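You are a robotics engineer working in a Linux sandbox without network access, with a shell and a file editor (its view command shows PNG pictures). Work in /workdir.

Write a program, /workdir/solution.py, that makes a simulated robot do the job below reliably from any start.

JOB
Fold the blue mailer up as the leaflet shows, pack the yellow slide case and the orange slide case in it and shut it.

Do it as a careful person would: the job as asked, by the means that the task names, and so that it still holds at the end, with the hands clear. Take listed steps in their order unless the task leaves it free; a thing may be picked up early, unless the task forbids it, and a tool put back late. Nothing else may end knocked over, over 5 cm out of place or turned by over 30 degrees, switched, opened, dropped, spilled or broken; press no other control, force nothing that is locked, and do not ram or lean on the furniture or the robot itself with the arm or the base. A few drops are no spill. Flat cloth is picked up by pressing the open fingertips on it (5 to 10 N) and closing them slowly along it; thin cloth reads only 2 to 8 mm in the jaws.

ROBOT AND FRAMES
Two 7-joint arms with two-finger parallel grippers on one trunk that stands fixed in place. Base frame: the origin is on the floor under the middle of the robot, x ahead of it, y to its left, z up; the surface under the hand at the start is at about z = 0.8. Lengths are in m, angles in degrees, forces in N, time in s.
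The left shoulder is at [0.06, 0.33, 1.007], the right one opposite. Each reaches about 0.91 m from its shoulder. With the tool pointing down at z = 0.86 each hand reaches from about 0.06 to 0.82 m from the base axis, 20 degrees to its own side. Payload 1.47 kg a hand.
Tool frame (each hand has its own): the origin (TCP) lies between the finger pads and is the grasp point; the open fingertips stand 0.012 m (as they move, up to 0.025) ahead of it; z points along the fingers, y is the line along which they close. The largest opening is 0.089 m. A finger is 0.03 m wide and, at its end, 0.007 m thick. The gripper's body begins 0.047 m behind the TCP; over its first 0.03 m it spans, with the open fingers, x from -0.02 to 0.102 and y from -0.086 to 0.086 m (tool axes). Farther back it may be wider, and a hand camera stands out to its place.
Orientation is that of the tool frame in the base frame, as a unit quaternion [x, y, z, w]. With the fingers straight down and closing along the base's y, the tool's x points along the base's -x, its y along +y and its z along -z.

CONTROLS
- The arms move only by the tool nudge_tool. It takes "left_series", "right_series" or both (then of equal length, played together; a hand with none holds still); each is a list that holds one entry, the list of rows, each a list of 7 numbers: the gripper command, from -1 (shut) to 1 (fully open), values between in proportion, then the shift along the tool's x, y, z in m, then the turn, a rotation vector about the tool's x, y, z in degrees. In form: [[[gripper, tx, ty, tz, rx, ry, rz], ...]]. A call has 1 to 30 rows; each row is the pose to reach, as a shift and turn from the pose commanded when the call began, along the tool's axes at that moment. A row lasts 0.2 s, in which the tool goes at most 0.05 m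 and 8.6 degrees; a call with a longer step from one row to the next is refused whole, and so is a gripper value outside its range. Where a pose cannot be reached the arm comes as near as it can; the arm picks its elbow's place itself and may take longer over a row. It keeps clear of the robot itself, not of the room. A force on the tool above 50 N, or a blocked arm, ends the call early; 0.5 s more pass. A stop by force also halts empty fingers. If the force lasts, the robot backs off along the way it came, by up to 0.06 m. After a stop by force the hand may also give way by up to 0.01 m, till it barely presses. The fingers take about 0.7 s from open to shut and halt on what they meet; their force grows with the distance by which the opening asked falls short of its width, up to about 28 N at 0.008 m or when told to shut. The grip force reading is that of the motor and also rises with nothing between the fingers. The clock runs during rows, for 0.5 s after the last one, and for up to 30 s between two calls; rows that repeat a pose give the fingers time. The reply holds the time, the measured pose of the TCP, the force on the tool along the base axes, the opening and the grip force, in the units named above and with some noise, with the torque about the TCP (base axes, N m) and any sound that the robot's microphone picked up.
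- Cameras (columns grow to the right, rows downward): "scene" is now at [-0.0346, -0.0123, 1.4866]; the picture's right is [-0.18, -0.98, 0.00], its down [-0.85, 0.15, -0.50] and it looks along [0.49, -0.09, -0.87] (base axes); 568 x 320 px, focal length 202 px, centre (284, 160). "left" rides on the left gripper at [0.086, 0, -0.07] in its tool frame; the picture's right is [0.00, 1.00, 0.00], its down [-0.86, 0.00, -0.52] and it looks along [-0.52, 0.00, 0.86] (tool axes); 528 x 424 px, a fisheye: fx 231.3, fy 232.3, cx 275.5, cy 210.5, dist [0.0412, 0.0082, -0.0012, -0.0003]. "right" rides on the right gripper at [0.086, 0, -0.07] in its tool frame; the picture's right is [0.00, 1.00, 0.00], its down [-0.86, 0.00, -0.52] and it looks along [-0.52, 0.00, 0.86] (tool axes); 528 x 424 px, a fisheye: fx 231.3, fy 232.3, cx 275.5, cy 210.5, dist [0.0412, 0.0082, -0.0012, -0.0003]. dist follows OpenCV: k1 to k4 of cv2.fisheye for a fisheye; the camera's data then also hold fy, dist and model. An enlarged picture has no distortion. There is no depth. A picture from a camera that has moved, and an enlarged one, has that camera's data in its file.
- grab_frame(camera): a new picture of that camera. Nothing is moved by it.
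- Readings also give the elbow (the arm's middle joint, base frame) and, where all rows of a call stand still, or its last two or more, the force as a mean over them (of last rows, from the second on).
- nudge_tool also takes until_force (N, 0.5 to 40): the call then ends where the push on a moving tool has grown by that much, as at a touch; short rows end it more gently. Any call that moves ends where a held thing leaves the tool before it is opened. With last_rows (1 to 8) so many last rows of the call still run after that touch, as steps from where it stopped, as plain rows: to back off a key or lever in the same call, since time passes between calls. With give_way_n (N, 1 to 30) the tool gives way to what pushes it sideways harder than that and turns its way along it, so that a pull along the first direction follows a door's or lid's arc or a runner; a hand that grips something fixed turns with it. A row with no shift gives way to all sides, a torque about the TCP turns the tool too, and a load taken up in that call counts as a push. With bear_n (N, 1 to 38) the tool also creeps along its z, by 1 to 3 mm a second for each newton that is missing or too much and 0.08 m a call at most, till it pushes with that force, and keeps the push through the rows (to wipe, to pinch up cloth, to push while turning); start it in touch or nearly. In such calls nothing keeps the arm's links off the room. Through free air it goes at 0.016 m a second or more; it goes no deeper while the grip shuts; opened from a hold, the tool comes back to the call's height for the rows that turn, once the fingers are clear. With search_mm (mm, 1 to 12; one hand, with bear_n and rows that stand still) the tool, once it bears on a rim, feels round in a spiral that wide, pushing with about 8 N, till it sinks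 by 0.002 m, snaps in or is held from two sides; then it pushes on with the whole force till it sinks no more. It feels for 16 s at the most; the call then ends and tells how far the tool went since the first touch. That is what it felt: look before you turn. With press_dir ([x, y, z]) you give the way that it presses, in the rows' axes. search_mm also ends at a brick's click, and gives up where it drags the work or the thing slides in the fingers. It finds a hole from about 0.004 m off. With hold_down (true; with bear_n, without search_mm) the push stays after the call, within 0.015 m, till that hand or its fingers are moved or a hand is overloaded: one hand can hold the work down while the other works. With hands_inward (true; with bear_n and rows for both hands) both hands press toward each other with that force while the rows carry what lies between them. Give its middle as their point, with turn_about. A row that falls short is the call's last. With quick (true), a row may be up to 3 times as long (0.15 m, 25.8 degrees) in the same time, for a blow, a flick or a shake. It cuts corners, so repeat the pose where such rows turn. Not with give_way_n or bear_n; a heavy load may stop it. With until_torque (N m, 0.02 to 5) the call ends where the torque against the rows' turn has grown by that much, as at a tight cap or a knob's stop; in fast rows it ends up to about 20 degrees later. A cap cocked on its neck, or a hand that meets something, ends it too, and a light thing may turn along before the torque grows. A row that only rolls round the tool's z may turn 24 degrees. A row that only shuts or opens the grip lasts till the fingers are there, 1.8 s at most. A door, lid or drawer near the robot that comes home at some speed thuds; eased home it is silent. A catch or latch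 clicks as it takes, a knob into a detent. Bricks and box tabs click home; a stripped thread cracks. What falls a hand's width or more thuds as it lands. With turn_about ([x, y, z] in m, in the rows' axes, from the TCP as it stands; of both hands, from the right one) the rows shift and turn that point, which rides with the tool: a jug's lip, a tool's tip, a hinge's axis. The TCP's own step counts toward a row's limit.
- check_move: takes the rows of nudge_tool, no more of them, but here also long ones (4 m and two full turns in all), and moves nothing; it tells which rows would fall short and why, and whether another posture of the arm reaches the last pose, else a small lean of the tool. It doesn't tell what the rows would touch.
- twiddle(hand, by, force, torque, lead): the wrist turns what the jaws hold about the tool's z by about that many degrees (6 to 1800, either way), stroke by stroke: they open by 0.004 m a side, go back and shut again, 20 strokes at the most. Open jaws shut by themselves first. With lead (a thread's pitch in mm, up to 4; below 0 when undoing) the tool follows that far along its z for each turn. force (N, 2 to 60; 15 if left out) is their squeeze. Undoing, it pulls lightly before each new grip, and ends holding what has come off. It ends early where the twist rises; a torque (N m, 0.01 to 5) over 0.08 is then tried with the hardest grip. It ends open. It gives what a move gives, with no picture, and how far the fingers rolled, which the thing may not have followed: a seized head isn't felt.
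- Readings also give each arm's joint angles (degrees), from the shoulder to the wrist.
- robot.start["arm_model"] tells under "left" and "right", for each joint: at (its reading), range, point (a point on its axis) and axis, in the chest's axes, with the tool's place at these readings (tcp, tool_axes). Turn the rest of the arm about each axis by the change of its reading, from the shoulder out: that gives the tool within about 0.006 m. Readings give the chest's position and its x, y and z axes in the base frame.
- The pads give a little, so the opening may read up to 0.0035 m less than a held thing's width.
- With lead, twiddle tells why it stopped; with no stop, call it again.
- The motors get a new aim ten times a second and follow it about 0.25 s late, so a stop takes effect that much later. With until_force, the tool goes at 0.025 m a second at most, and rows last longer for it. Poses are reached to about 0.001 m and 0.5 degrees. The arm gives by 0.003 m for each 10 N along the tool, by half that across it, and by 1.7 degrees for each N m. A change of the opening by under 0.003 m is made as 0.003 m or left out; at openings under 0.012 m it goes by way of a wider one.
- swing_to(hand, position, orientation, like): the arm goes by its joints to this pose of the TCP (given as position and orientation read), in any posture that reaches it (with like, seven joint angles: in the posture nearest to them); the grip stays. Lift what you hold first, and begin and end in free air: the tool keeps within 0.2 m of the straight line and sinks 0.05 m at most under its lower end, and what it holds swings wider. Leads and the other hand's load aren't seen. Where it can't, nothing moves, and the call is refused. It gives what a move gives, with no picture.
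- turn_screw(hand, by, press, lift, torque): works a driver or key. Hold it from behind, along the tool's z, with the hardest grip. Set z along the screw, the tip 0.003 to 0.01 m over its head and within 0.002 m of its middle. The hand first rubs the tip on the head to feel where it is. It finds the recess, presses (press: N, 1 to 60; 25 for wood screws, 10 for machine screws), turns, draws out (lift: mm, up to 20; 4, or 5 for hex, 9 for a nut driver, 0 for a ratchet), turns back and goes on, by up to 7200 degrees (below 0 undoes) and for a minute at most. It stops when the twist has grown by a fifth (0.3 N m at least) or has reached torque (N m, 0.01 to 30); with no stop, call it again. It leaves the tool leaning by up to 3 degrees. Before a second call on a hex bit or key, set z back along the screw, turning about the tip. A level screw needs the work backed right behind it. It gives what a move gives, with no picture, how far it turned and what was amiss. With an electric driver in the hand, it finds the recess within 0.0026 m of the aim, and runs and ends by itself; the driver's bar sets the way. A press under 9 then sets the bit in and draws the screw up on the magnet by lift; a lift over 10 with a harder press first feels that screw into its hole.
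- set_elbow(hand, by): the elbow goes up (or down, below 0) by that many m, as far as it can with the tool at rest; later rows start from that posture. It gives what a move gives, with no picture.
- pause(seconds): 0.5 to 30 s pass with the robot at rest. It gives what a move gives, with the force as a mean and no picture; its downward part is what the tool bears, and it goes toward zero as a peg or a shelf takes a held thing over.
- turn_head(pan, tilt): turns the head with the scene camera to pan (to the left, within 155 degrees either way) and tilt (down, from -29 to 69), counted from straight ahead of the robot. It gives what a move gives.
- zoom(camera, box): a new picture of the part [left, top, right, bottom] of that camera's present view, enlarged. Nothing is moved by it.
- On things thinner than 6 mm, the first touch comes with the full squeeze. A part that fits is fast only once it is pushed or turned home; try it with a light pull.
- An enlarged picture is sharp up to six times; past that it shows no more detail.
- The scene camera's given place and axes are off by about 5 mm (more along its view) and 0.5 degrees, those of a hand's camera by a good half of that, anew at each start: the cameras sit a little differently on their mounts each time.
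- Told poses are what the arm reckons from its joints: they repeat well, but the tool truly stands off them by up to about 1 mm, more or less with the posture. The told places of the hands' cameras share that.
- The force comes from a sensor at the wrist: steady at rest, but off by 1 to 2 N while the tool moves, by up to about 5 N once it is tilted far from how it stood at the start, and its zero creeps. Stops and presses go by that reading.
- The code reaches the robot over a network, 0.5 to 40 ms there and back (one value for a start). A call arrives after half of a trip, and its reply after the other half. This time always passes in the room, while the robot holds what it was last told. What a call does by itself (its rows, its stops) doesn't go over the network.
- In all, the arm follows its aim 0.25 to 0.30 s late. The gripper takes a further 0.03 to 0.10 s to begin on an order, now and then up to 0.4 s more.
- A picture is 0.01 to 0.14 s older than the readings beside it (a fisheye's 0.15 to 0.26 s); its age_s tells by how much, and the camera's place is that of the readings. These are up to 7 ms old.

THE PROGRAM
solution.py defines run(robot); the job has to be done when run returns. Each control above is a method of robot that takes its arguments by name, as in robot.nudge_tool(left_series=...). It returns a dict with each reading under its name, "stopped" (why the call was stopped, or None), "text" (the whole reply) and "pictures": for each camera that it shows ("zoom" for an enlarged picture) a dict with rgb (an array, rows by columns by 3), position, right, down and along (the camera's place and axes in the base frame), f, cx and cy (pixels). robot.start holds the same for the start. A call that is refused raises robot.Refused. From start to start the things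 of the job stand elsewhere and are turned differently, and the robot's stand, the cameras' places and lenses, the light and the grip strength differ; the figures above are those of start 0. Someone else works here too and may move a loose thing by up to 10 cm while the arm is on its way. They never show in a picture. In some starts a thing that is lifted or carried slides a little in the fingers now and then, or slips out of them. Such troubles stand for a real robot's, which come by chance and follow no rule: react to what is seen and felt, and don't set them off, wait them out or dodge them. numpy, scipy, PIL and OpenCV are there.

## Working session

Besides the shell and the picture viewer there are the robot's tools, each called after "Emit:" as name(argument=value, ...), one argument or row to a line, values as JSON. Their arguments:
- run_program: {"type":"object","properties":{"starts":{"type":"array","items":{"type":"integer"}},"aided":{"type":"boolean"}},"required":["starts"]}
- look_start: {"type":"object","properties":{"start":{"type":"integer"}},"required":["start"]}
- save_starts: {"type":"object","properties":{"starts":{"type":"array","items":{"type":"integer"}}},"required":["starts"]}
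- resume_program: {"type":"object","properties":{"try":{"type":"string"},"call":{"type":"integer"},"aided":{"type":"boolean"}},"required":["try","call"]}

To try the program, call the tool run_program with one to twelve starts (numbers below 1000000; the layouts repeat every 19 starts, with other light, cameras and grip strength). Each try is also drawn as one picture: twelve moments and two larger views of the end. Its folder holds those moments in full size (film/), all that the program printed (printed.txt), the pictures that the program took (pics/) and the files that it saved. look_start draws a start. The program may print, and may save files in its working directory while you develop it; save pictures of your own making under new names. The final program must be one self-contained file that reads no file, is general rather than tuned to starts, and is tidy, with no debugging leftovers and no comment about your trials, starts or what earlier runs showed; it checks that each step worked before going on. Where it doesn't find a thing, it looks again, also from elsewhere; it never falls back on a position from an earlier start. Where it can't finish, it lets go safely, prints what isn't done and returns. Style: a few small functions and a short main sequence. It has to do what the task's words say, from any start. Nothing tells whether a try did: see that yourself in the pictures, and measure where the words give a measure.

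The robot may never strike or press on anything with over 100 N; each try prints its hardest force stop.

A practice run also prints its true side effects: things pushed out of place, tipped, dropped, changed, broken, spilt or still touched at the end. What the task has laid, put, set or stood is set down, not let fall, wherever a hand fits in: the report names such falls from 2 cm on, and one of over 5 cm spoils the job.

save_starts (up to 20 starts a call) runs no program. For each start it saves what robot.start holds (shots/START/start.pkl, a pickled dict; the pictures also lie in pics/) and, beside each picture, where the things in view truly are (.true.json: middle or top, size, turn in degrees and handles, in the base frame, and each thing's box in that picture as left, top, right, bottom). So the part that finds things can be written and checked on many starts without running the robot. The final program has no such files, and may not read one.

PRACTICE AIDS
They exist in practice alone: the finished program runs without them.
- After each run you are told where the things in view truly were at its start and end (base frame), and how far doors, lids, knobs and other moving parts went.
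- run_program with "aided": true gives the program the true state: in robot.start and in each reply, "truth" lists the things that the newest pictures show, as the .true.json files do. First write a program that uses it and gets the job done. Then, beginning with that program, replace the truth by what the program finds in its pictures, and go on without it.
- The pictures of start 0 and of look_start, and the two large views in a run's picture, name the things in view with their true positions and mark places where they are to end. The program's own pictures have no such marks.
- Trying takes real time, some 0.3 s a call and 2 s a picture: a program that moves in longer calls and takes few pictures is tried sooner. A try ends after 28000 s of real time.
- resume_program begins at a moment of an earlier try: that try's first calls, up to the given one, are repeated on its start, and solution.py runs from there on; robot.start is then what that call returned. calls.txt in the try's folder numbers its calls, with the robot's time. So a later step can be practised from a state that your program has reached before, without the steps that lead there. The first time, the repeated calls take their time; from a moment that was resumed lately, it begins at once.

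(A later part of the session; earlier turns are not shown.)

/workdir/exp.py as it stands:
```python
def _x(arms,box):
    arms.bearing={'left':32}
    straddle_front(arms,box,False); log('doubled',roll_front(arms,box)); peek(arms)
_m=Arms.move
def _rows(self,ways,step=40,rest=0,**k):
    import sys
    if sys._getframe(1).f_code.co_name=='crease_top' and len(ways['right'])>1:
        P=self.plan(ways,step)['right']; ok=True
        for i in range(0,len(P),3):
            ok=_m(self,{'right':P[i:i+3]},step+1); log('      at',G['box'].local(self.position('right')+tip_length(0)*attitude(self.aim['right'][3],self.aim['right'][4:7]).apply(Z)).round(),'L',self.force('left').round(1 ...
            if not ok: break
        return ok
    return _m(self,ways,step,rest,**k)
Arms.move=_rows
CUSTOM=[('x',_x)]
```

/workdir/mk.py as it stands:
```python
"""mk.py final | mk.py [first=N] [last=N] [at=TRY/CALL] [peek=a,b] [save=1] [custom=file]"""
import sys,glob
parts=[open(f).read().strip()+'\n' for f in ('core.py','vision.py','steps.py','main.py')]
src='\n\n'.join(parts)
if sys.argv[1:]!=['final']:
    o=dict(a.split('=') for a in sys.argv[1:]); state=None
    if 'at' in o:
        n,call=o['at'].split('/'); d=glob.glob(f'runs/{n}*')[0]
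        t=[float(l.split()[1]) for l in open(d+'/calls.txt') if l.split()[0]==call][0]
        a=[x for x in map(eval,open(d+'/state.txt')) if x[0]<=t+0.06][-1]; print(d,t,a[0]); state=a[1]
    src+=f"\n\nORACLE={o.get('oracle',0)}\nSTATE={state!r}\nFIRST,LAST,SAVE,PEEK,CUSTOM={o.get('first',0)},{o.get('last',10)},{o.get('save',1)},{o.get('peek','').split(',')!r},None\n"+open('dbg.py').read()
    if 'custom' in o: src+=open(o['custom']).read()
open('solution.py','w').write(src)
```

Emit:
resume_program(
  try="064_start83",
  call=141,
  aided=true,
)

```text
start 83: the program ran to its end; ended at 342 s after 54 calls; force stops 0; side effects: slide mailer is still touched; picture: runs/065_start83/film.png
truly, at the start (base frame, m): blue mailer middle [0.33, 0.068, 0.816], turned 0.0 degrees; yellow slide case middle [0.25, -0.197, 0.824], turned -95.0 degrees; blue mailer inside top [0.33, 0.07, 0.818], turned 0.0 degrees; orange slide case middle [0.366, -0.238, 0.824], turned -99.0 degrees; blue mailer inner wall middle [0.33, -0.082, 0.816], turned to 0.0 degrees (shut 90.0, open 0.0); mailer leaflet middle [0.58, 0.095, 0.933], turned -90.0 degrees; blue mailer back wall middle [0.33, 0.168, 0.816], turned to -0.0 degrees (shut 90.0, open 0.0); blue mailer right back ear middle [0.429, 0.167, 0.816], turned to 0.0 degrees (shut 90.0, open 0.0); blue mailer right side middle [0.429, 0.068, 0.816], turned to 0.0 degrees (shut 90.0, open 0.0); blue mailer wall top middle [0.33, -0.057, 0.816], turned to 0.0 degrees (shut 90.0, open 0.0); packing board middle [0.33, 0.095, 0.807], turned -90.0 degrees; booklet middle [0.55, -0.36, 0.803], turned -97.0 degrees; booklet middle [0.55, -0.36, 0.801], turned -86.0 degrees; blue mailer right front ear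 middle [0.429, -0.033, 0.816], turned to -0.0 degrees (shut 90.0, open 0.0); blue mailer front wall middle [0.33, -0.031, 0.816], turned to -0.0 degrees (shut 90.0, open 0.0); blue mailer lid middle [0.33, 0.262, 0.816], turned to 0.0 degrees (shut 90.0, open 0.0)
truly, at the end (base frame, m): blue mailer middle [0.33, 0.069, 0.816], turned 0.0 degrees; yellow slide case middle [0.25, -0.197, 0.824], turned -95.0 degrees; blue mailer inside top [0.33, 0.07, 0.818], turned 0.0 degrees; orange slide case middle [0.366, -0.238, 0.824], turned -99.0 degrees; blue mailer wall top middle [0.329, -0.005, 0.862], turned to 79.7 degrees (shut 90.0, open 0.0); blue mailer back wall middle [0.331, 0.168, 0.816], turned to 0.0 degrees (shut 90.0, open 0.0); packing board middle [0.33, 0.095, 0.807], turned -90.0 degrees; blue mailer left back ear middle [0.279, 0.145, 0.839], turned to 84.5 degrees (shut 90.0, open 0.0); blue mailer right back ear middle [0.382, 0.144, 0.839], turned to 83.6 degrees (shut 90.0, open 0.0); blue mailer inner wall middle [0.33, -0.001, 0.84], turned to 99.2 degrees (shut 90.0, open 0.0); blue mailer front wall middle [0.329, -0.008, 0.839], turned to 89.5 degrees (shut 90.0, open 0.0); blue mailer right front ear middle [0.378, -0.005, 0.84], turned to 89.6 degrees (shut 90.0, open 0.0); blue mailer left side middle [0.253, 0.069, 0.839], turned to 88.7 degrees (shut 90.0, open 0.0); blue mailer right side middle [0.407, 0.068, 0.839], turned to 88.7 degrees (shut 90.0, open 0.0); blue mailer lid middle [0.332, 0.262, 0.816], turned to -0.0 degrees (shut 90.0, open 0.0); blue mailer left lid wing middle [0.243, 0.265, 0.816], turned to 0.0 degrees (shut 90.0, open 0.0)
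truly, parts that move: blue mailer inner wall turns from 90 (shut) to 0 (open) degrees: 0 at the start, 0 to 110.8 on the way, 99.2 at the end; blue mailer back wall turns from 90 (shut) to 0 (open) degrees: -0 at the start, -0 to 0.3 on the way, 0 at the end; blue mailer right back ear turns from 90 (shut) to 0 (open) degrees: 0 at the start, -24.2 to 145.9 on the way, 83.6 at the end; blue mailer right side turns from 90 (shut) to 0 (open) degrees: 0 at the start, 0 to 144.7 on the way, 88.7 at the end; blue mailer wall top turns from 90 (shut) to 0 (open) degrees: 0 at the start, 0 to 98 on the way, 79.7 at the end; blue mailer right front ear turns from 90 (shut) to 0 (open) degrees: -0 at the start, -24.2 to 146.5 on the way, 89.6 at the end; blue mailer front wall turns from 90 (shut) to 0 (open) degrees: -0 at the start, -0 to 93 on the way, 89.5 at the end; blue mailer lid turns from 90 (shut) to 0 (open) degrees: 0 at the start, 0 to 0 on the way, -0 at the end
all done 341.9
```

```bash
cd /workdir && cat runs/065_start83/log.txt | cut -c1-200; python mk.py at=064_start89/140 custom=exp.py
```

```text
== x 292.1 [ 72 -28 -52 167  34  20 -10] [ 22  -5  17 126   2  59 128]
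    296.1 _rows r e=-1.4,-0.7,-0.5 F=0.0,0.2,-0.1 g=0.0/18 
    297.9 _rows r e=-0.5,-0.1,-0.1 F=-0.2,-0.1,0.1 g=0.0/18 
    299.0 _rows r e=-0.6,0.0,-0.6 F=0.1,0.0,-0.1 g=0.0/18 
      at [  -1. -152.   18.] L [-0.9  1.2 30.2]
      peek  [330.  69.   0.] FS=83 NS=82 FBE=84 NBE=84 FFE=84 NFE=86 FRW=29 WT=3 IW=10
    300.4 _rows r e=-0.2,-0.1,-0.1 F=0.2,-0.6,-0.4 g=0.0/18 
      at [  -0. -132.   26.] L [-1.   1.2 30.2]
      peek  [330.  69.   0.] FRW=38
    301.6 _rows r e=-0.9,-0.5,-0.4 F=-0.4,-1.5,-0.5 g=0.0/18 
      at [  -1. -115.   35.] L [-1.   1.4 30.3]
      peek  [330.  69.   0.] FRW=53 WT=5 IW=11
    302.9 _rows r e=-1.0,-0.6,-0.2 F=0.0,-1.9,-0.7 g=0.0/17 
      at [ -1. -99.  45.] L [-0.7  1.3 30.1]
      peek  [330.  69.   0.] FFE=86 FRW=71
    304.0 _rows r e=-1.4,-1.0,0.1 F=-0.1,-1.3,-0.7 g=0.0/18 
      at [ -1. -87.  52.] L [-0.7  1.2 29.9]
      peek  [330.  69.   0.] FFE=88 NFE=88 FRW=82
    305.3 _rows r e=-1.0,-0.6,-0.2 F=0.3,-1.1,-0.5 g=0.0/18 
      at [ -1. -84.  60.] L [-0.7  1.7 30. ]
      peek  [330.  69.   0.] FRW=84
    306.6 _rows r e=-1.2,-1.1,-0.3 F=0.2,-1.2,-0.4 g=0.0/18 
      at [ -1. -79.  63.] L [-0.8  1.2 30.1]
      peek  [330.  69.   0.] FFE=89 NFE=89 FRW=88
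    307.9 _rows r e=-1.0,-0.8,-0.0 F=0.3,-1.4,-0.1 g=0.0/18 
      at [ -1. -74.  65.] L [-0.8  2.4 29.7]
      peek  [330.  69.   0.] FFE=91 NFE=91 FRW=91 WT=8 IW=14
    309.2 _rows r e=-0.8,-1.5,0.2 F=-0.6,-4.1,1.8 g=0.0/18 
      at [ -1. -69.  65.] L [-0.7  1.4 29.9]
      peek  [330.  69.   0.] FFE=107 NFE=106 FRW=92 WT=13 IW=18
    310.5 _rows r e=-0.4,0.4,3.8 F=-2.3,-2.8,6.6 g=0.0/18 
      at [ -0. -66.  63.] L [-0.5  1.4 29.7]
      peek  [330.  69.   0.] FFE=113 NFE=110 WT=20 IW=22
    311.8 _rows r e=0.5,1.7,6.2 F=-0.9,-0.4,9.2 g=0.0/18 
      at [  0. -66.  58.] L [-0.6  1.3 29.7]
      peek  [330.  69.   0.] FFE=105 NFE=104 WT=33
    313.1 _rows r e=0.6,3.8,8.1 F=-2.1,1.6,11.4 g=0.0/18 
      at [  1. -65.  53.] L [-0.2  1.  29.4]
      peek  [330.  69.   0.] FFE=96 NFE=96 FRW=89 WT=56
    315.0 _rows r e=0.6,3.5,9.0 F=-2.2,0.9,12.8 g=0.0/16 
    316.8 _rows r e=0.7,4.0,9.5 F=-1.5,0.0,15.0 g=0.0/18 
    325.7 _rows r e=-0.4,-0.5,0.1 F=0.3,-0.3,0.8 g=64.3/0 
    328.9 _rows r e=-0.2,1.0,4.3 F=-1.6,-2.0,8.1 g=25.6/3 
    330.4 _rows r e=0.1,1.1,2.6 F=-0.2,-0.4,5.0 g=32.0/2 
    332.1 _rows r e=-0.0,0.9,0.6 F=0.9,1.8,1.4 g=30.4/1 
    333.3 _rows r e=-0.5,2.0,-0.1 F=2.4,5.6,0.1 g=25.2/10 
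    334.8 _rows r e=-0.8,0.8,-0.7 F=1.9,3.2,-0.1 g=16.4/7 
    336.3 _rows r e=-0.8,0.3,-0.6 F=1.0,3.5,0.1 g=14.0/15 
    337.5 _rows r e=-0.8,0.5,1.9 F=-0.3,1.6,4.5 g=14.9/5 
    339.2 _rows r e=-0.6,0.1,0.3 F=0.3,2.3,-0.4 g=16.4/1 
    340.2 _rows r e=-0.7,-0.7,-0.2 F=0.2,0.3,0.1 g=19.6/0 
    341.9 _rows r e=-1.1,-0.1,0.2 F=0.3,0.2,0.1 g=39.6/0 
doubled True
      peek  [330.  69.   0.] FS=89 NS=89 FFE=90 NFE=90 WT=80 IW=99
all done 341.9
runs/064_start89 289.4 289.4
```

Emit:
resume_program(
  try="064_start89",
  call=140,
  aided=true,
)

```text
start 89: the program ran to its end; ended at 336 s after 54 calls; force stops 0; side effects: slide mailer is still touched; picture: runs/066_start89/film.png
truly, at the start (base frame, m): blue mailer middle [0.43, 0.068, 0.816], turned 0.0 degrees; yellow slide case middle [0.362, -0.19, 0.824], turned 0.0 degrees; blue mailer inside top [0.43, 0.07, 0.818], turned 0.0 degrees; orange slide case middle [0.459, -0.2, 0.824], turned -95.0 degrees; blue mailer left side middle [0.331, 0.068, 0.816], turned to 0.0 degrees (shut 90.0, open 0.0); blue mailer left back ear middle [0.331, 0.167, 0.816], turned to 0.0 degrees (shut 90.0, open 0.0); blue mailer inner wall middle [0.43, -0.082, 0.816], turned to 0.0 degrees (shut 90.0, open 0.0); blue mailer back wall middle [0.43, 0.168, 0.816], turned to -0.0 degrees (shut 90.0, open 0.0); packing board middle [0.43, 0.095, 0.807], turned -90.0 degrees; blue mailer wall top middle [0.43, -0.057, 0.816], turned to 0.0 degrees (shut 90.0, open 0.0); blue mailer left front ear middle [0.331, -0.033, 0.816], turned to -0.0 degrees (shut 90.0, open 0.0); blue mailer front wall middle [0.43, -0.031, 0.816], turned to -0.0 degrees (shut 90.0, open 0.0); blue mailer left lid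 wing middle [0.341, 0.264, 0.816], turned to 0.0 degrees (shut 90.0, open 0.0); blue mailer lid middle [0.43, 0.262, 0.816], turned to 0.0 degrees (shut 90.0, open 0.0); blue mailer right side middle [0.529, 0.068, 0.816], turned to 0.0 degrees (shut 90.0, open 0.0); blue mailer right back ear middle [0.529, 0.167, 0.816], turned to 0.0 degrees (shut 90.0, open 0.0)
truly, at the end (base frame, m): blue mailer middle [0.43, 0.069, 0.816], turned 0.0 degrees; yellow slide case middle [0.362, -0.19, 0.824], turned 0.0 degrees; blue mailer inside top [0.43, 0.07, 0.818], turned 0.0 degrees; orange slide case middle [0.459, -0.2, 0.824], turned -95.0 degrees; blue mailer wall top middle [0.43, -0.005, 0.862], turned to 79.7 degrees (shut 90.0, open 0.0); blue mailer back wall middle [0.429, 0.168, 0.816], turned to 0.0 degrees (shut 90.0, open 0.0); packing board middle [0.43, 0.095, 0.807], turned -90.0 degrees; blue mailer left back ear middle [0.378, 0.144, 0.839], turned to 85.5 degrees (shut 90.0, open 0.0); blue mailer right back ear middle [0.481, 0.145, 0.839], turned to 83.9 degrees (shut 90.0, open 0.0); blue mailer inner wall middle [0.43, -0.001, 0.84], turned to 99.2 degrees (shut 90.0, open 0.0); blue mailer front wall middle [0.43, -0.008, 0.839], turned to 89.5 degrees (shut 90.0, open 0.0); blue mailer left side middle [0.353, 0.068, 0.839], turned to 89.8 degrees (shut 90.0, open 0.0); blue mailer right side middle [0.506, 0.069, 0.839], turned to 89.7 degrees (shut 90.0, open 0.0); blue mailer lid middle [0.429, 0.262, 0.816], turned to -0.0 degrees (shut 90.0, open 0.0); blue mailer left lid wing middle [0.34, 0.264, 0.816], turned to 0.0 degrees (shut 90.0, open 0.0); blue mailer right lid wing middle [0.518, 0.265, 0.816], turned to 0.0 degrees (shut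 90.0, open 0.0)
truly, parts that move: blue mailer left side turns from 90 (shut) to 0 (open) degrees: 0 at the start, 0 to 145.2 on the way, 89.8 at the end; blue mailer left back ear turns from 90 (shut) to 0 (open) degrees: 0 at the start, -25.7 to 147.8 on the way, 85.5 at the end; blue mailer inner wall turns from 90 (shut) to 0 (open) degrees: 0 at the start, 0 to 110.6 on the way, 99.2 at the end; blue mailer back wall turns from 90 (shut) to 0 (open) degrees: -0 at the start, -0 to -0 on the way, 0 at the end; blue mailer wall top turns from 90 (shut) to 0 (open) degrees: 0 at the start, 0 to 98.5 on the way, 79.7 at the end; blue mailer left front ear turns from 90 (shut) to 0 (open) degrees: -0 at the start, -25.7 to 149.4 on the way, 89.6 at the end; blue mailer front wall turns from 90 (shut) to 0 (open) degrees: -0 at the start, -0 to 93.3 on the way, 89.5 at the end; blue mailer left lid wing turns from 90 (shut) to 0 (open) degrees: 0 at the start, 0 to 0 on the way, 0 at the end
all done 336.3
```

```bash
cd /workdir && cat runs/066_start89/log.txt | cut -c1-160 | head -40; python mk.py final; awk 'length>120' solution.py | wc -l; wc -l solution.py; python -m pyflakes solution.py 2>&1 | head; diff solution.py old/final_064.py; cp solution.py old/final_067.py; cat vision.py
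```

```text
== x 289.4 [  9   0   7 145  60  39 -33] [ 28  11   5 107  -1  63 123]
    293.4 _rows r e=-0.5,0.3,0.0 F=0.1,1.0,-0.1 g=0.0/22 
    295.1 _rows r e=-0.4,-0.4,-0.2 F=-0.4,0.5,-0.1 g=0.0/22 
    296.4 _rows r e=-0.0,0.0,0.1 F=0.4,0.2,0.1 g=0.0/22 
      at [  -0. -152.   19.] L [-0.3  1.2 29.6]
      peek  [430.  69.   0.] FS=81 NS=82 FBE=84 NBE=86 FFE=85 NFE=86 FRW=30 WT=3 IW=11
    297.7 _rows r e=0.5,-0.9,1.4 F=1.4,-1.9,1.3 g=0.0/21 
      at [   1. -133.   27.] L [-0.1  1.1 29.3]
      peek  [430.  69.   0.] FRW=38 WT=5 IW=12
    298.9 _rows r e=-0.3,-0.9,-0.4 F=0.8,-1.5,-0.9 g=0.0/22 
      at [  -0. -116.   35.] L [-0.7  1.4 30.1]
      peek  [430.  69.   0.] FRW=55
    300.1 _rows r e=-0.1,-0.1,0.5 F=0.4,-2.0,0.6 g=0.0/22 
      at [ -0. -99.  46.] L [-0.3  1.2 29.7]
      peek  [430.  69.   0.] FFE=86 FRW=74
    301.1 _rows r e=-0.1,-0.1,0.2 F=0.8,-2.1,-0.4 g=0.0/22 
      at [ -0. -87.  52.] L [-0.3  1.3 29.9]
      peek  [430.  69.   0.] FFE=89 NFE=89 FRW=85
    302.3 _rows r e=-0.7,-0.3,0.4 F=0.3,-1.2,-0.6 g=0.0/21 
      at [ -1. -83.  60.] L [-0.8  1.6 30.4]
      peek  [430.  69.   0.] FRW=87
    303.5 _rows r e=0.3,-0.3,-0.2 F=0.0,-1.9,-0.4 g=0.0/21 
      at [  0. -78.  63.] L [-0.2  1.2 29.4]
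      peek  [430.  69.   0.] FFE=91 NFE=91 FRW=91
    304.7 _rows r e=-0.2,-0.7,0.8 F=-0.5,-3.1,0.5 g=0.0/21 
      at [ -0. -74.  66.] L [-0.3  1.2 29.6]
      peek  [430.  69.   0.] FFE=94 NFE=94 WT=10 IW=16
    305.9 _rows r e=0.2,-1.4,0.7 F=0.1,-4.3,1.5 g=0.0/21 
      at [  0. -69.  65.] L [-0.2  1.3 29.4]
      peek  [430.  69.   0.] FFE=108 NFE=109 FRW=93 WT=14 IW=20
    307.1 _rows r e=0.2,0.1,4.3 F=-1.7,-3.4,6.2 g=0.0/21 
      at [  0. -66.  64.] L [-0.3  1.4 29.8]
      peek  [430.  69.   0.] FFE=113 NFE=114 WT=20 IW=24
    308.4 _rows r e=0.9,2.5,7.4 F=-0.8,-0.4,9.1 g=0.0/22 
      at [  1. -65.  60.] L [ 0.   1.3 29.2]
      peek  [430.  69.   0.] FFE=106 NFE=107 WT=32
    309.6 _rows r e=1.0,4.1,9.3 F=-0.4,1.3,10.1 g=0.0/22 
      at [  1. -65.  54.] L [ 0.1  1.3 29.1]
      peek  [430.  69.   0.] FFE=96 NFE=96 FRW=89 WT=53
    311.4 _rows r e=1.3,3.7,9.0 F=-0.9,0.4,11.8 g=0.0/22 
0
943 solution.py
python3.13: No module named pyflakes
635c635
<     for _ in range(3):
---
>     for limit in (15, 25, 35):
637,638c637,639
<         push = [front_pose(box, y, way[0][1] - lower, 35) for y, lower in ((-125, 32), (-105, 18), (-86.5, 8))]
<         if arms.move({'right': push}, 8) and arms.move({'right': [front_pose(box, *point) for point in way]}, 3):
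---
>         push = [front_pose(box, y, z, 35) for y, z in ((-125, 14), (-105, 28), (-86.5, 38))]
>         upright = arms.move({'right': push}, 8, until_force=limit)
>         if upright and arms.move({'right': [front_pose(box, *point) for point in way]}, 3):
# ---------------------------------------------------------------- shapes

def mirrored(half):
    return half + [(-x, y) for x, y in half[::-1]]


# Panels of the blank: parent, direction away from the crease, distance of the crease, outline.
PANELS = {
    'base': (None, X, 0, mirrored([(76.5, -76.5), (76.5, 76.5)])),
    'front wall': ('base', -Y, 76.5, mirrored([(78, -121.5), (78, -76.5)])),
    'wall top': ('front wall', -Y, 121.5, mirrored([(74, -128), (74, -121.5)])),
    'inner wall': ('wall top', -Y, 128, mirrored([(71, -172), (74, -128)])),
    'back wall': ('base', Y, 76.5, mirrored([(76.5, 76.5), (76.5, 122)])),
    'lid': ('back wall', Y, 122, mirrored([(72, 122), (72, 264.5)])),
    'tuck': ('lid', Y, 264.5, mirrored([(67, 264.5), (55, 301)]))}
ENDS = {'near': -1, 'far': 1}
PANELS.update({
    f'{end} {part}': (parent, flat, crease, [(sign * x, y) for x, y in corners[::sign]])
    for end, sign in ENDS.items() for part, parent, flat, crease, corners in (
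        ('side', 'base', sign * X, 76.5, [(76.5, -74), (121.5, -74), (121.5, 74), (76.5, 74)]),
        ('back ear', end + ' side', Y, 74, [(80, 74), (120, 74), (120, 105), (110, 125.5), (80, 125.5)]),
        ('front ear', end + ' side', -Y, 73.5, [(80, -132), (110, -132), (120, -113), (120, -73.5), (80, -73.5)]),
        ('wing', 'lid', sign * X, 72, [(72, 129), (88, 138), (101, 152), (108.5, 168), (108.5, 243), (72, 257)]))})
CASE = np.array([103, 54, 17])


def mailer_faces(place, angles):
    """Both faces of every panel, each anticlockwise seen from outside; place is x, y, z, yaw."""
    frames, faces = {None: (turn(Z, place[3]).as_matrix(), place[:3] + 1.5 * Z)}, []
    for name, (parent, flat, crease, corners) in PANELS.items():
        axes, origin = frames[parent]
        fold = cv2.Rodrigues(np.radians(angles.get(name, 0)) * np.array([flat[1], -flat[0], 0]))[0]
        axes, origin = frames[name] = axes @ fold, origin + axes @ (flat - fold @ flat) * crease
        middle = origin + np.array(corners) @ axes.T[:2]
        faces += [middle + 1.5 * axes[:, 2], middle[::-1] - 1.5 * axes[:, 2]]
    return faces


def case_faces(case):
    """The faces of a slide case, given as x, y, z, yaw and the x and y of its lean."""
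    top = np.array([(1, 1, 1), (-1, 1, 1), (-1, -1, 1), (1, -1, 1)]) / 2
    cube = [np.roll(face, axis, 1) for face in (top, top[::-1] - Z) for axis in range(3)]
    return list(attitude(case[3], np.r_[case[4:], 0]).apply(np.vstack(cube) * CASE).reshape(6, 4, 3) + case[:3])


class Box:
    """What is known of the mailer: its place and the angles of its creases."""

    def __init__(self):
        self.place, self.angles = np.array([400, 0, 815.0, 0]), dict.fromkeys(list(PANELS)[1:], 0.0)

    def way(self, vector):
        return turn(Z, self.place[3]).apply(vector)

    def at(self, points):
        return self.place[:3] + self.way(points)

    def local(self, points):
        return turn(Z, -self.place[3]).apply(points - self.place[:3])

    def pose(self, point, yaw, lean=0 * Z, gap=0, pad=None):
        return pose(self.at(point), yaw + self.place[3], self.way(lean), gap, None if pad is None else self.way(pad))


# ---------------------------------------------------------------- sight

def tint(rgb, cast, colour):
    """How strongly each pixel has the colour, whatever its brightness; from 0.25 on it counts."""
    rgb = cv2.GaussianBlur(rgb.astype(np.float32), (0, 0), 0.7)
    r, g, b = cv2.split(np.float32(rgb / cast))
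    if colour == 'blue':
        return np.maximum(0, (b - r) / (b + r + 20))
    red, green, bright = (r - g) / (r + g + 20), (g - b) / (g + b + 20), np.clip(r / 40 - 1.75, 0, 1)
    if colour == 'yellow':
        too_green, too_red = np.maximum(0, 0.07 - red) * (rgb[..., 0] < 240), np.maximum(0, red - 0.17)
        hue = 6 * green - 9 * red - 60 * too_green - 40 * too_red
    else:
        hue = 8 * red - 1.2 * green - 0.8 - 15 * np.maximum(0, 0.3 * red - green)
    return bright * np.maximum(0, hue)


class View:
    """One colour of a picture; mount is the shift and turn by which the camera is off its told place."""

    def __init__(self, picture, colour, mount, cast):
        self.picture, self.tint, self.mount = picture, tint(picture['rgb'], cast, colour), mount

    def camera(self):
        axes = np.array([self.picture[key] for key in ('right', 'down', 'along')])
        eye = 1000 * self.picture['position'] + self.mount[:3] @ axes
        return eye, cv2.Rodrigues(np.radians(self.mount[3:]))[0] @ axes

    def project(self, points):
        lens, (eye, axes) = self.picture, self.camera()
        seen = (points - eye) @ axes.T
        off = np.linalg.norm(seen[..., :2], axis=-1, keepdims=True) + 1e-9
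        angle = np.minimum(np.arctan2(off, seen[..., 2:]), 1.55)
        radius = angle * np.polyval([*lens['dist'][::-1], 1], angle ** 2) if 'dist' in lens else np.tan(angle)
        return seen[..., :2] / off * radius * (lens['f'], lens.get('fy', lens['f'])) + (lens['cx'], lens['cy']) - 0.5

    def read(self, pixels):
        return cv2.remap(self.tint, pixels.astype(np.float32), None, cv2.INTER_LINEAR)

    def cast(self, points):
        """The camera's colour cast, judged by points that are grey."""
        colours = cv2.remap(self.picture['rgb'], np.float32(self.project(points)[None]), None, cv2.INTER_LINEAR)[0]
        grey = np.median(colours[colours.min(1) > 30], axis=0)
        return grey / grey.mean()

    def share(self, points):
        return (self.read(self.project(points)[None]) > 0.25).mean()


def grid(ranges):
    return np.mgrid[ranges].reshape(3, -1).T


def look(arms, colour, cameras=OTHER):
    return [View(arms.robot.grab_frame(camera=c)['pictures'][c], colour, arms.mount[c], arms.cast[c]) for c in cameras]


def hidden(points, eye, faces):
    """Which of the points lie behind one of the faces."""
    covered, rays = np.zeros(len(points), bool), points - eye
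    for face, normal in faces:
        share = (face[0] - eye) @ normal / (rays @ normal - 1e-9)
        inward = np.cross(normal, np.roll(face, -1, 0) - face)
        within = (eye + share[:, None] * rays) @ inward.T > (face * inward).sum(1)
        covered |= within.all(1) & (share > 0) & (share < 0.995)
    return covered


def outline(view, faces):
    """Points along the visible edges: their blends of the corners, their pixels, and the way into their faces."""
    corners, eye = np.vstack(faces), view.camera()[0]
    unit, blends, facing, first = np.eye(len(corners)), [np.zeros((0, 2, len(corners)))], [], 0
    for face in faces:
        normal, ray = np.cross(face[1] - face[0], face[2] - face[1]), eye - face.mean(0)
        slant = normal @ ray / np.linalg.norm(normal) / np.linalg.norm(ray)
        if slant > 0:
            facing.append((face, normal))
        if not 0 < slant < 0.08:
            for a, b in zip(first + np.arange(len(face)), first + np.roll(np.arange(len(face)), -1)):
                shares = np.linspace(0, 1, int(np.linalg.norm(corners[b] - corners[a]) / 5) + 1)[1:-1]
                blends.append(unit[a] + (shares[:, None] + (0, 0.01))[..., None] * (unit[b] - unit[a]))
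        first += len(face)
    blends = np.concatenate(blends)
    pixels, ahead = view.project(blends @ corners).transpose(1, 0, 2)
    inward = (ahead - pixels)[:, ::-1] * (1, -1)
    inward /= np.linalg.norm(inward, axis=1, keepdims=True) + 1e-9
    shown = ~hidden(blends[:, 0] @ corners, eye, facing) & ((pixels > 5) & (pixels + 5 < view.tint.shape[::-1])).all(1)
    return blends[shown, 0], pixels[shown], inward[shown]


def edges(view, faces, reach):
    """The outline, moved to where the colour begins within reach pixels of it."""
    blends, pixels, inward = outline(view, faces)
    if not len(pixels):
        return blends, pixels, inward
    steps = np.arange(-reach, reach + 0.1, 0.5)
    inner, outer = (view.read(pixels[:, None] + (steps[:, None] + off) * inward[:, None]) for off in (1.5, -1.5))
    rise = np.maximum(inner - outer, 0) * (inner > 0.25)
    best = steps[np.argmax(rise * (1 - 0.4 * abs(steps) / reach), axis=1)]
    near = rise ** 4 * (abs(steps - best[:, None]) <= 1.5) + 1e-12
    found = (near.max(1) > 0.12 ** 4) & (abs(best) < reach)
    return blends[found], (pixels + (near @ steps / near.sum(1))[:, None] * inward)[found], inward[found]


def agreement(views, faces):
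    """How long a stretch of the colour's edges the outline lies on, in steps of 8 pixels."""
    return sum(len(np.unique(edges(view, faces, 2)[1] // 8, axis=0)) for view in views)


def fit(views, shape, guess, spread, reaches=(10, 6, 4, 3)):
    """The values, within about spread of guess, at which the faces shape(values) match the views."""
    def values(change):
        return guess + change @ np.diag(spread)[spread > 0]

    def misses(change):
        corners = np.vstack(shape(values(change)))
        off = np.concatenate([((view.project(blends @ corners) - pixels) * inward).sum(1)
                              for view, (blends, pixels, inward) in zip(views, found)])
        return np.r_[np.sign(off) * reach / 5 * np.sqrt(np.log1p((5 * off / reach) ** 2)), change]
    change = np.zeros((spread > 0).sum())
    for reach in reaches:
        faces = shape(values(change))
        found = [edges(view, faces, reach) for view in views]
        change = least_squares(misses, change, max_nfev=8).x
    return values(change)


def search(views, faces, height, yaws):
    """Scans the table for the footprint of the faces; gives x, y, z, yaw and the share that has the colour."""
    table = np.stack(np.mgrid[100:850:4, -700:800:4, height:height + 1:2], -1)[:, :, 0]
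    plan = np.max([view.read(view.project(table)) for view in views], 0)
    plan = cv2.morphologyEx(np.clip(4 * plan - 0.4, 0, 1), cv2.MORPH_CLOSE, np.ones((11, 11)))
    half, best = int(abs(np.vstack(faces)).max() / 3) + 5, (-np.inf,)
    for yaw in yaws:
        stamp = np.zeros((2 * half + 1,) * 2, np.float32)
        for face in faces:
            cv2.fillConvexPoly(stamp, np.rint(turn(Z, yaw).apply(face)[:, 1::-1] / 4 + half).astype(np.int32), 1)
        score = cv2.filter2D(plan, -1, (2 * stamp - cv2.dilate(stamp, np.ones((7, 7)))) / stamp.sum())
        best = max(best, (score.max(), *table.reshape(-1, 3)[score.argmax()], yaw))
    return np.array(best[1:], float), best[0]


def best_shift(view, faces):
    """The level shift that lays the outline best on the colour's edges, and how well it does."""
    blends, _, inward = outline(view, faces)
    shifts = grid(np.s_[-110:111:5, -110:111:5, 0:1])
    pixels = view.project(blends @ np.vstack(faces) + shifts[:, None])
    score = np.clip(view.read(pixels + 3 * inward) - view.read(pixels - 3 * inward), 0, 0.3).sum(1)
    return score.max(), shifts[score.argmax()].tolist()


def survey(box, views, *creases):
    """Measures the mailer's place and the named creases' angles; tells whether the views show the mailer."""
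    def shape(values):
        return mailer_faces(values[:4], dict(zip(box.angles, values[4:])))

    def score(values):
        return agreement(views, shape(values)) / len(views)

    def refined(values, slide, reaches):
        play = [8 if name in creases else 0.7 * (angle > 20) for name, angle in box.angles.items()]
        return fit(views, shape, values, np.r_[slide, slide, 0, slide / 4, play], reaches)
    angles = list(box.angles.values())
    (_, shift), yaw = max((best_shift(views[0], mailer_faces(box.place + (0, 0, 0, yaw), box.angles)), yaw)
                          for yaw in range(-20, 21, 4))
    kept, moved = (refined(np.r_[box.place + by, angles], 5, (10, 6, 4)) for by in (0, np.r_[shift, yaw]))
    values = moved if score(moved) > 1.2 * score(kept) else kept
    for name in creases:
        index = 4 + list(box.angles).index(name)
        trials = [np.r_[values[:index], angle, values[index + 1:]] for angle in range(-18, 121, 3)]
        values = max([values] + trials, key=lambda trial: score(trial) - abs(trial[index] - box.angles[name]) / 6)
    values = refined(values, 2, (6, 3))
    if score(values) < ENOUGH_EDGE_POINTS:
        return False
    box.place, box.angles = values[:4], dict(zip(box.angles, values[4:]))
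    return True
```

Emit:
run_program(
  starts=[209,210,211,213,215,216,218,220,222,223,226,227],
  aided=false,
)

```text
start 209: the program ran to its end; ended at 755 s after 363 calls; force stops 0; side effects: none; picture: runs/067_start209/film.png
truly, at the start (base frame, m): blue mailer middle [0.33, 0.018, 0.816], turned 0.0 degrees; yellow slide case middle [0.262, -0.24, 0.824], turned 0.0 degrees; blue mailer inside top [0.33, 0.02, 0.818], turned 0.0 degrees; orange slide case middle [0.396, -0.299, 0.823], turned 24.0 degrees; mailer leaflet middle [0.58, 0.045, 0.933], turned -90.0 degrees; blue mailer right side middle [0.429, 0.018, 0.816], turned to -0.0 degrees (shut 90.0, open 0.0); blue mailer right back ear middle [0.429, 0.117, 0.816], turned to 0.0 degrees (shut 90.0, open 0.0); packing board middle [0.33, 0.045, 0.807], turned -90.0 degrees; blue mailer back wall middle [0.33, 0.118, 0.816], turned to -0.0 degrees (shut 90.0, open 0.0); blue mailer right front ear middle [0.429, -0.083, 0.816], turned to -0.0 degrees (shut 90.0, open 0.0); blue mailer front wall middle [0.33, -0.081, 0.816], turned to -0.0 degrees (shut 90.0, open 0.0); blue mailer left side middle [0.231, 0.018, 0.816], turned to -0.0 degrees (shut 90.0, open 0.0); blue mailer wall top middle [0.33, -0.107, 0.816], turned to 0.0 degrees (shut 90.0, open 0.0); blue mailer right lid wing middle [0.419, 0.215, 0.816], turned to 0.0 degrees (shut 90.0, open 0.0); blue mailer left back ear middle [0.231, 0.117, 0.816], turned to 0.0 degrees (shut 90.0, open 0.0); blue mailer lid middle [0.33, 0.212, 0.816], turned to 0.0 degrees (shut 90.0, open 0.0)
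truly, at the end (base frame, m): blue mailer middle [0.361, 0.011, 0.816], turned -1.0 degrees; blue mailer inside top [0.362, 0.013, 0.818], turned -1.0 degrees; blue mailer wall top middle [0.36, -0.063, 0.862], turned to 82.4 degrees (shut 90.0, open 0.0); blue mailer lid flap middle [0.36, -0.054, 0.843], turned to 86.6 degrees (shut 90.0, open 0.0); blue mailer front wall middle [0.36, -0.066, 0.839], turned to 89.4 degrees (shut 90.0, open 0.0); blue mailer inner wall middle [0.36, -0.059, 0.84], turned to 96.7 degrees (shut 90.0, open 0.0); blue mailer lid middle [0.362, 0.018, 0.861], turned to 92.9 degrees (shut 90.0, open 0.0); blue mailer back wall middle [0.363, 0.089, 0.839], turned to 87.2 degrees (shut 90.0, open 0.0); blue mailer left back ear middle [0.312, 0.086, 0.839], turned to 89.3 degrees (shut 90.0, open 0.0); blue mailer right back ear middle [0.415, 0.083, 0.839], turned to 89.4 degrees (shut 90.0, open 0.0); blue mailer right lid wing middle [0.43, 0.013, 0.844], turned to 101.2 degrees (shut 90.0, open 0.0); blue mailer left lid wing middle [0.293, 0.017, 0.844], turned to 101.4 degrees (shut 90.0, open 0.0); blue mailer right side middle [0.438, 0.009, 0.839], turned to 89.2 degrees (shut 90.0, open 0.0); blue mailer left side middle [0.285, 0.013, 0.839], turned to 89.2 degrees (shut 90.0, open 0.0); packing board middle [0.33, 0.045, 0.807], turned -90.0 degrees; mailer leaflet middle [0.58, 0.045, 0.933], turned -90.0 degrees
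truly, parts that move: blue mailer right side turns from 90 (shut) to 0 (open) degrees: -0 at the start, -0 to 142 on the way, 89.2 at the end; blue mailer right back ear turns from 90 (shut) to 0 (open) degrees: 0 at the start, -16.9 to 148.1 on the way, 89.4 at the end; blue mailer back wall turns from 90 (shut) to 0 (open) degrees: -0 at the start, -0.1 to 90.5 on the way, 87.2 at the end; blue mailer right front ear turns from 90 (shut) to 0 (open) degrees: -0 at the start, -16.9 to 148.4 on the way, 89.6 at the end; blue mailer front wall turns from 90 (shut) to 0 (open) degrees: -0 at the start, -0 to 90.6 on the way, 89.4 at the end; blue mailer left side turns from 90 (shut) to 0 (open) degrees: -0 at the start, -0 to 146.5 on the way, 89.2 at the end; blue mailer wall top turns from 90 (shut) to 0 (open) degrees: 0 at the start, 0 to 98.3 on the way, 82.4 at the end; blue mailer right lid wing turns from 90 (shut) to 0 (open) degrees: 0 at the start, 0 to 172 on the way, 101.2 at the end

start 210: the program ran to its end; ended at 213 s after 106 calls; force stops 1, the hardest at 51 N; side effects: none; picture: runs/067_start210/film.png
truly, at the start (base frame, m): blue mailer middle [0.317, 0.115, 0.816], turned 0.0 degrees; yellow slide case middle [0.235, -0.147, 0.824], turned -84.0 degrees; blue mailer inside top [0.317, 0.117, 0.818], turned 0.0 degrees; orange slide case middle [0.384, -0.133, 0.824], turned -15.0 degrees; blue mailer back wall middle [0.316, 0.214, 0.816], turned to -0.0 degrees (shut 90.0, open 0.0); blue mailer inner wall middle [0.317, -0.036, 0.816], turned to 0.0 degrees (shut 90.0, open 0.0); blue mailer right back ear middle [0.415, 0.214, 0.816], turned to 0.0 degrees (shut 90.0, open 0.0); packing board middle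 [0.317, 0.142, 0.807], turned -90.0 degrees; blue mailer wall top middle [0.317, -0.01, 0.816], turned to 0.0 degrees (shut 90.0, open 0.0); blue mailer lid middle [0.316, 0.308, 0.816], turned to 0.0 degrees (shut 90.0, open 0.0); blue mailer right side middle [0.416, 0.115, 0.816], turned to 0.0 degrees (shut 90.0, open 0.0); blue mailer left back ear middle [0.217, 0.213, 0.816], turned to 0.0 degrees (shut 90.0, open 0.0); blue mailer right lid wing middle [0.405, 0.312, 0.816], turned to 0.0 degrees (shut 90.0, open 0.0); blue mailer front wall middle [0.317, 0.016, 0.816], turned to -0.0 degrees (shut 90.0, open 0.0); blue mailer right front ear middle [0.416, 0.014, 0.816], turned to -0.0 degrees (shut 90.0, open 0.0); blue mailer left side middle [0.218, 0.115, 0.816], turned to 0.0 degrees (shut 90.0, open 0.0)
truly, at the end (base frame, m): blue mailer middle [0.326, 0.116, 0.816], turned -3.0 degrees; yellow slide case middle [0.235, -0.147, 0.824], turned -84.0 degrees; blue mailer inside top [0.326, 0.117, 0.818], turned -3.0 degrees; orange slide case middle [0.385, -0.133, 0.824], turned -15.0 degrees; blue mailer front wall middle [0.321, 0.017, 0.817], turned to 0.0 degrees (shut 90.0, open 0.0); blue mailer wall top middle [0.32, -0.009, 0.817], turned to -0.0 degrees (shut 90.0, open 0.0); blue mailer inner wall middle [0.319, -0.035, 0.817], turned to -0.0 degrees (shut 90.0, open 0.0); blue mailer left back ear middle [0.24, 0.214, 0.84], turned to -34.7 degrees (shut 90.0, open 0.0); blue mailer left front ear middle [0.23, 0.023, 0.84], turned to -34.7 degrees (shut 90.0, open 0.0); blue mailer left side middle [0.25, 0.119, 0.839], turned to 93.1 degrees (shut 90.0, open 0.0); blue mailer right front ear middle [0.42, 0.01, 0.817], turned to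 0.0 degrees (shut 90.0, open 0.0); blue mailer back wall middle [0.33, 0.215, 0.816], turned to -0.0 degrees (shut 90.0, open 0.0); packing board middle [0.317, 0.142, 0.807], turned -90.0 degrees; blue mailer right side middle [0.425, 0.111, 0.817], turned to 0.0 degrees (shut 90.0, open 0.0); blue mailer left lid wing middle [0.246, 0.316, 0.817], turned to 0.0 degrees (shut 90.0, open 0.0); blue mailer lid middle [0.334, 0.309, 0.817], turned to 0.0 degrees (shut 90.0, open 0.0)
truly, parts that move: blue mailer back wall turns from 90 (shut) to 0 (open) degrees: -0 at the start, -0 to -0 on the way, -0 at the end; blue mailer inner wall turns from 90 (shut) to 0 (open) degrees: 0 at the start, 0 to 0 on the way, -0 at the end; blue mailer right back ear turns from 90 (shut) to 0 (open) degrees: 0 at the start, 0 to 0 on the way, 0 at the end; blue mailer wall top turns from 90 (shut) to 0 (open) degrees: 0 at the start, 0 to 0 on the way, -0 at the end; blue mailer lid turns from 90 (shut) to 0 (open) degrees: 0 at the start, 0 to 0 on the way, 0 at the end; blue mailer right side turns from 90 (shut) to 0 (open) degrees: 0 at the start, 0 to 0 on the way, 0 at the end; blue mailer left back ear turns from 90 (shut) to 0 (open) degrees: 0 at the start, -62.2 to 0 on the way, -34.7 at the end; blue mailer right lid wing turns from 90 (shut) to 0 (open) degrees: 0 at the start, 0 to 0 on the way, 0 at the end
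Stopped: a hand is blocked on its way. Not done: fold the sides up, turn the ears in, roll and lock the front wall, fold the wings and the tuck, raise the back wall, pack the yellow slide case, pack the orange slide case, shut the lid

start 211: the program ran to its end; ended at 728 s after 362 calls; force stops 0; side effects: none; picture: runs/067_start211/film.png
truly, at the start (base frame, m): blue mailer middle [0.473, 0.167, 0.816], turned 0.0 degrees; yellow slide case middle [0.421, -0.11, 0.824], turned -92.0 degrees; blue mailer inside top [0.473, 0.168, 0.818], turned 0.0 degrees; orange slide case middle [0.537, -0.156, 0.822], turned 51.0 degrees; blue mailer left back ear middle [0.373, 0.265, 0.816], turned to 0.0 degrees (shut 90.0, open 0.0); blue mailer left side middle [0.374, 0.166, 0.816], turned to 0.0 degrees (shut 90.0, open 0.0); blue mailer back wall middle [0.472, 0.266, 0.816], turned to -0.0 degrees (shut 90.0, open 0.0); packing board middle [0.473, 0.193, 0.807], turned -90.0 degrees; blue mailer left lid wing middle [0.382, 0.362, 0.816], turned to 0.0 degrees (shut 90.0, open 0.0); blue mailer lid middle [0.472, 0.36, 0.816], turned to 0.0 degrees (shut 90.0, open 0.0); blue mailer left front ear middle [0.374, 0.064, 0.816], turned to -0.0 degrees (shut 90.0, open 0.0); blue mailer right back ear middle [0.571, 0.266, 0.816], turned to 0.0 degrees (shut 90.0, open 0.0); blue mailer front wall middle [0.473, 0.067, 0.816], turned to -0.0 degrees (shut 90.0, open 0.0); blue mailer right side middle [0.572, 0.167, 0.816], turned to 0.0 degrees (shut 90.0, open 0.0); blue mailer right lid wing middle [0.561, 0.363, 0.816], turned to 0.0 degrees (shut 90.0, open 0.0); blue mailer wall top middle [0.474, 0.041, 0.816], turned to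 0.0 degrees (shut 90.0, open 0.0)
truly, at the end (base frame, m): blue mailer middle [0.473, 0.164, 0.816], turned 1.0 degrees; blue mailer inside top [0.473, 0.166, 0.818], turned 1.0 degrees; blue mailer wall top middle [0.474, 0.091, 0.862], turned to 80.3 degrees (shut 90.0, open 0.0); blue mailer front wall middle [0.474, 0.088, 0.839], turned to 89.4 degrees (shut 90.0, open 0.0); blue mailer inner wall middle [0.474, 0.095, 0.84], turned to 98.7 degrees (shut 90.0, open 0.0); blue mailer lid flap middle [0.474, 0.099, 0.841], turned to 85.9 degrees (shut 90.0, open 0.0); blue mailer lid middle [0.473, 0.171, 0.86], turned to 93.7 degrees (shut 90.0, open 0.0); blue mailer back wall middle [0.472, 0.242, 0.839], turned to 87.3 degrees (shut 90.0, open 0.0); blue mailer right back ear middle [0.523, 0.238, 0.839], turned to 89.4 degrees (shut 90.0, open 0.0); blue mailer left back ear middle [0.421, 0.237, 0.839], turned to 89.4 degrees (shut 90.0, open 0.0); blue mailer left lid wing middle [0.404, 0.168, 0.843], turned to 101.6 degrees (shut 90.0, open 0.0); blue mailer right lid wing middle [0.542, 0.17, 0.843], turned to 101.5 degrees (shut 90.0, open 0.0); blue mailer left side middle [0.397, 0.163, 0.839], turned to 90.2 degrees (shut 90.0, open 0.0); blue mailer right side middle [0.55, 0.165, 0.839], turned to 90.2 degrees (shut 90.0, open 0.0); packing board middle [0.473, 0.194, 0.807], turned -90.0 degrees; mailer leaflet middle [0.73, 0.195, 0.933], turned -90.0 degrees
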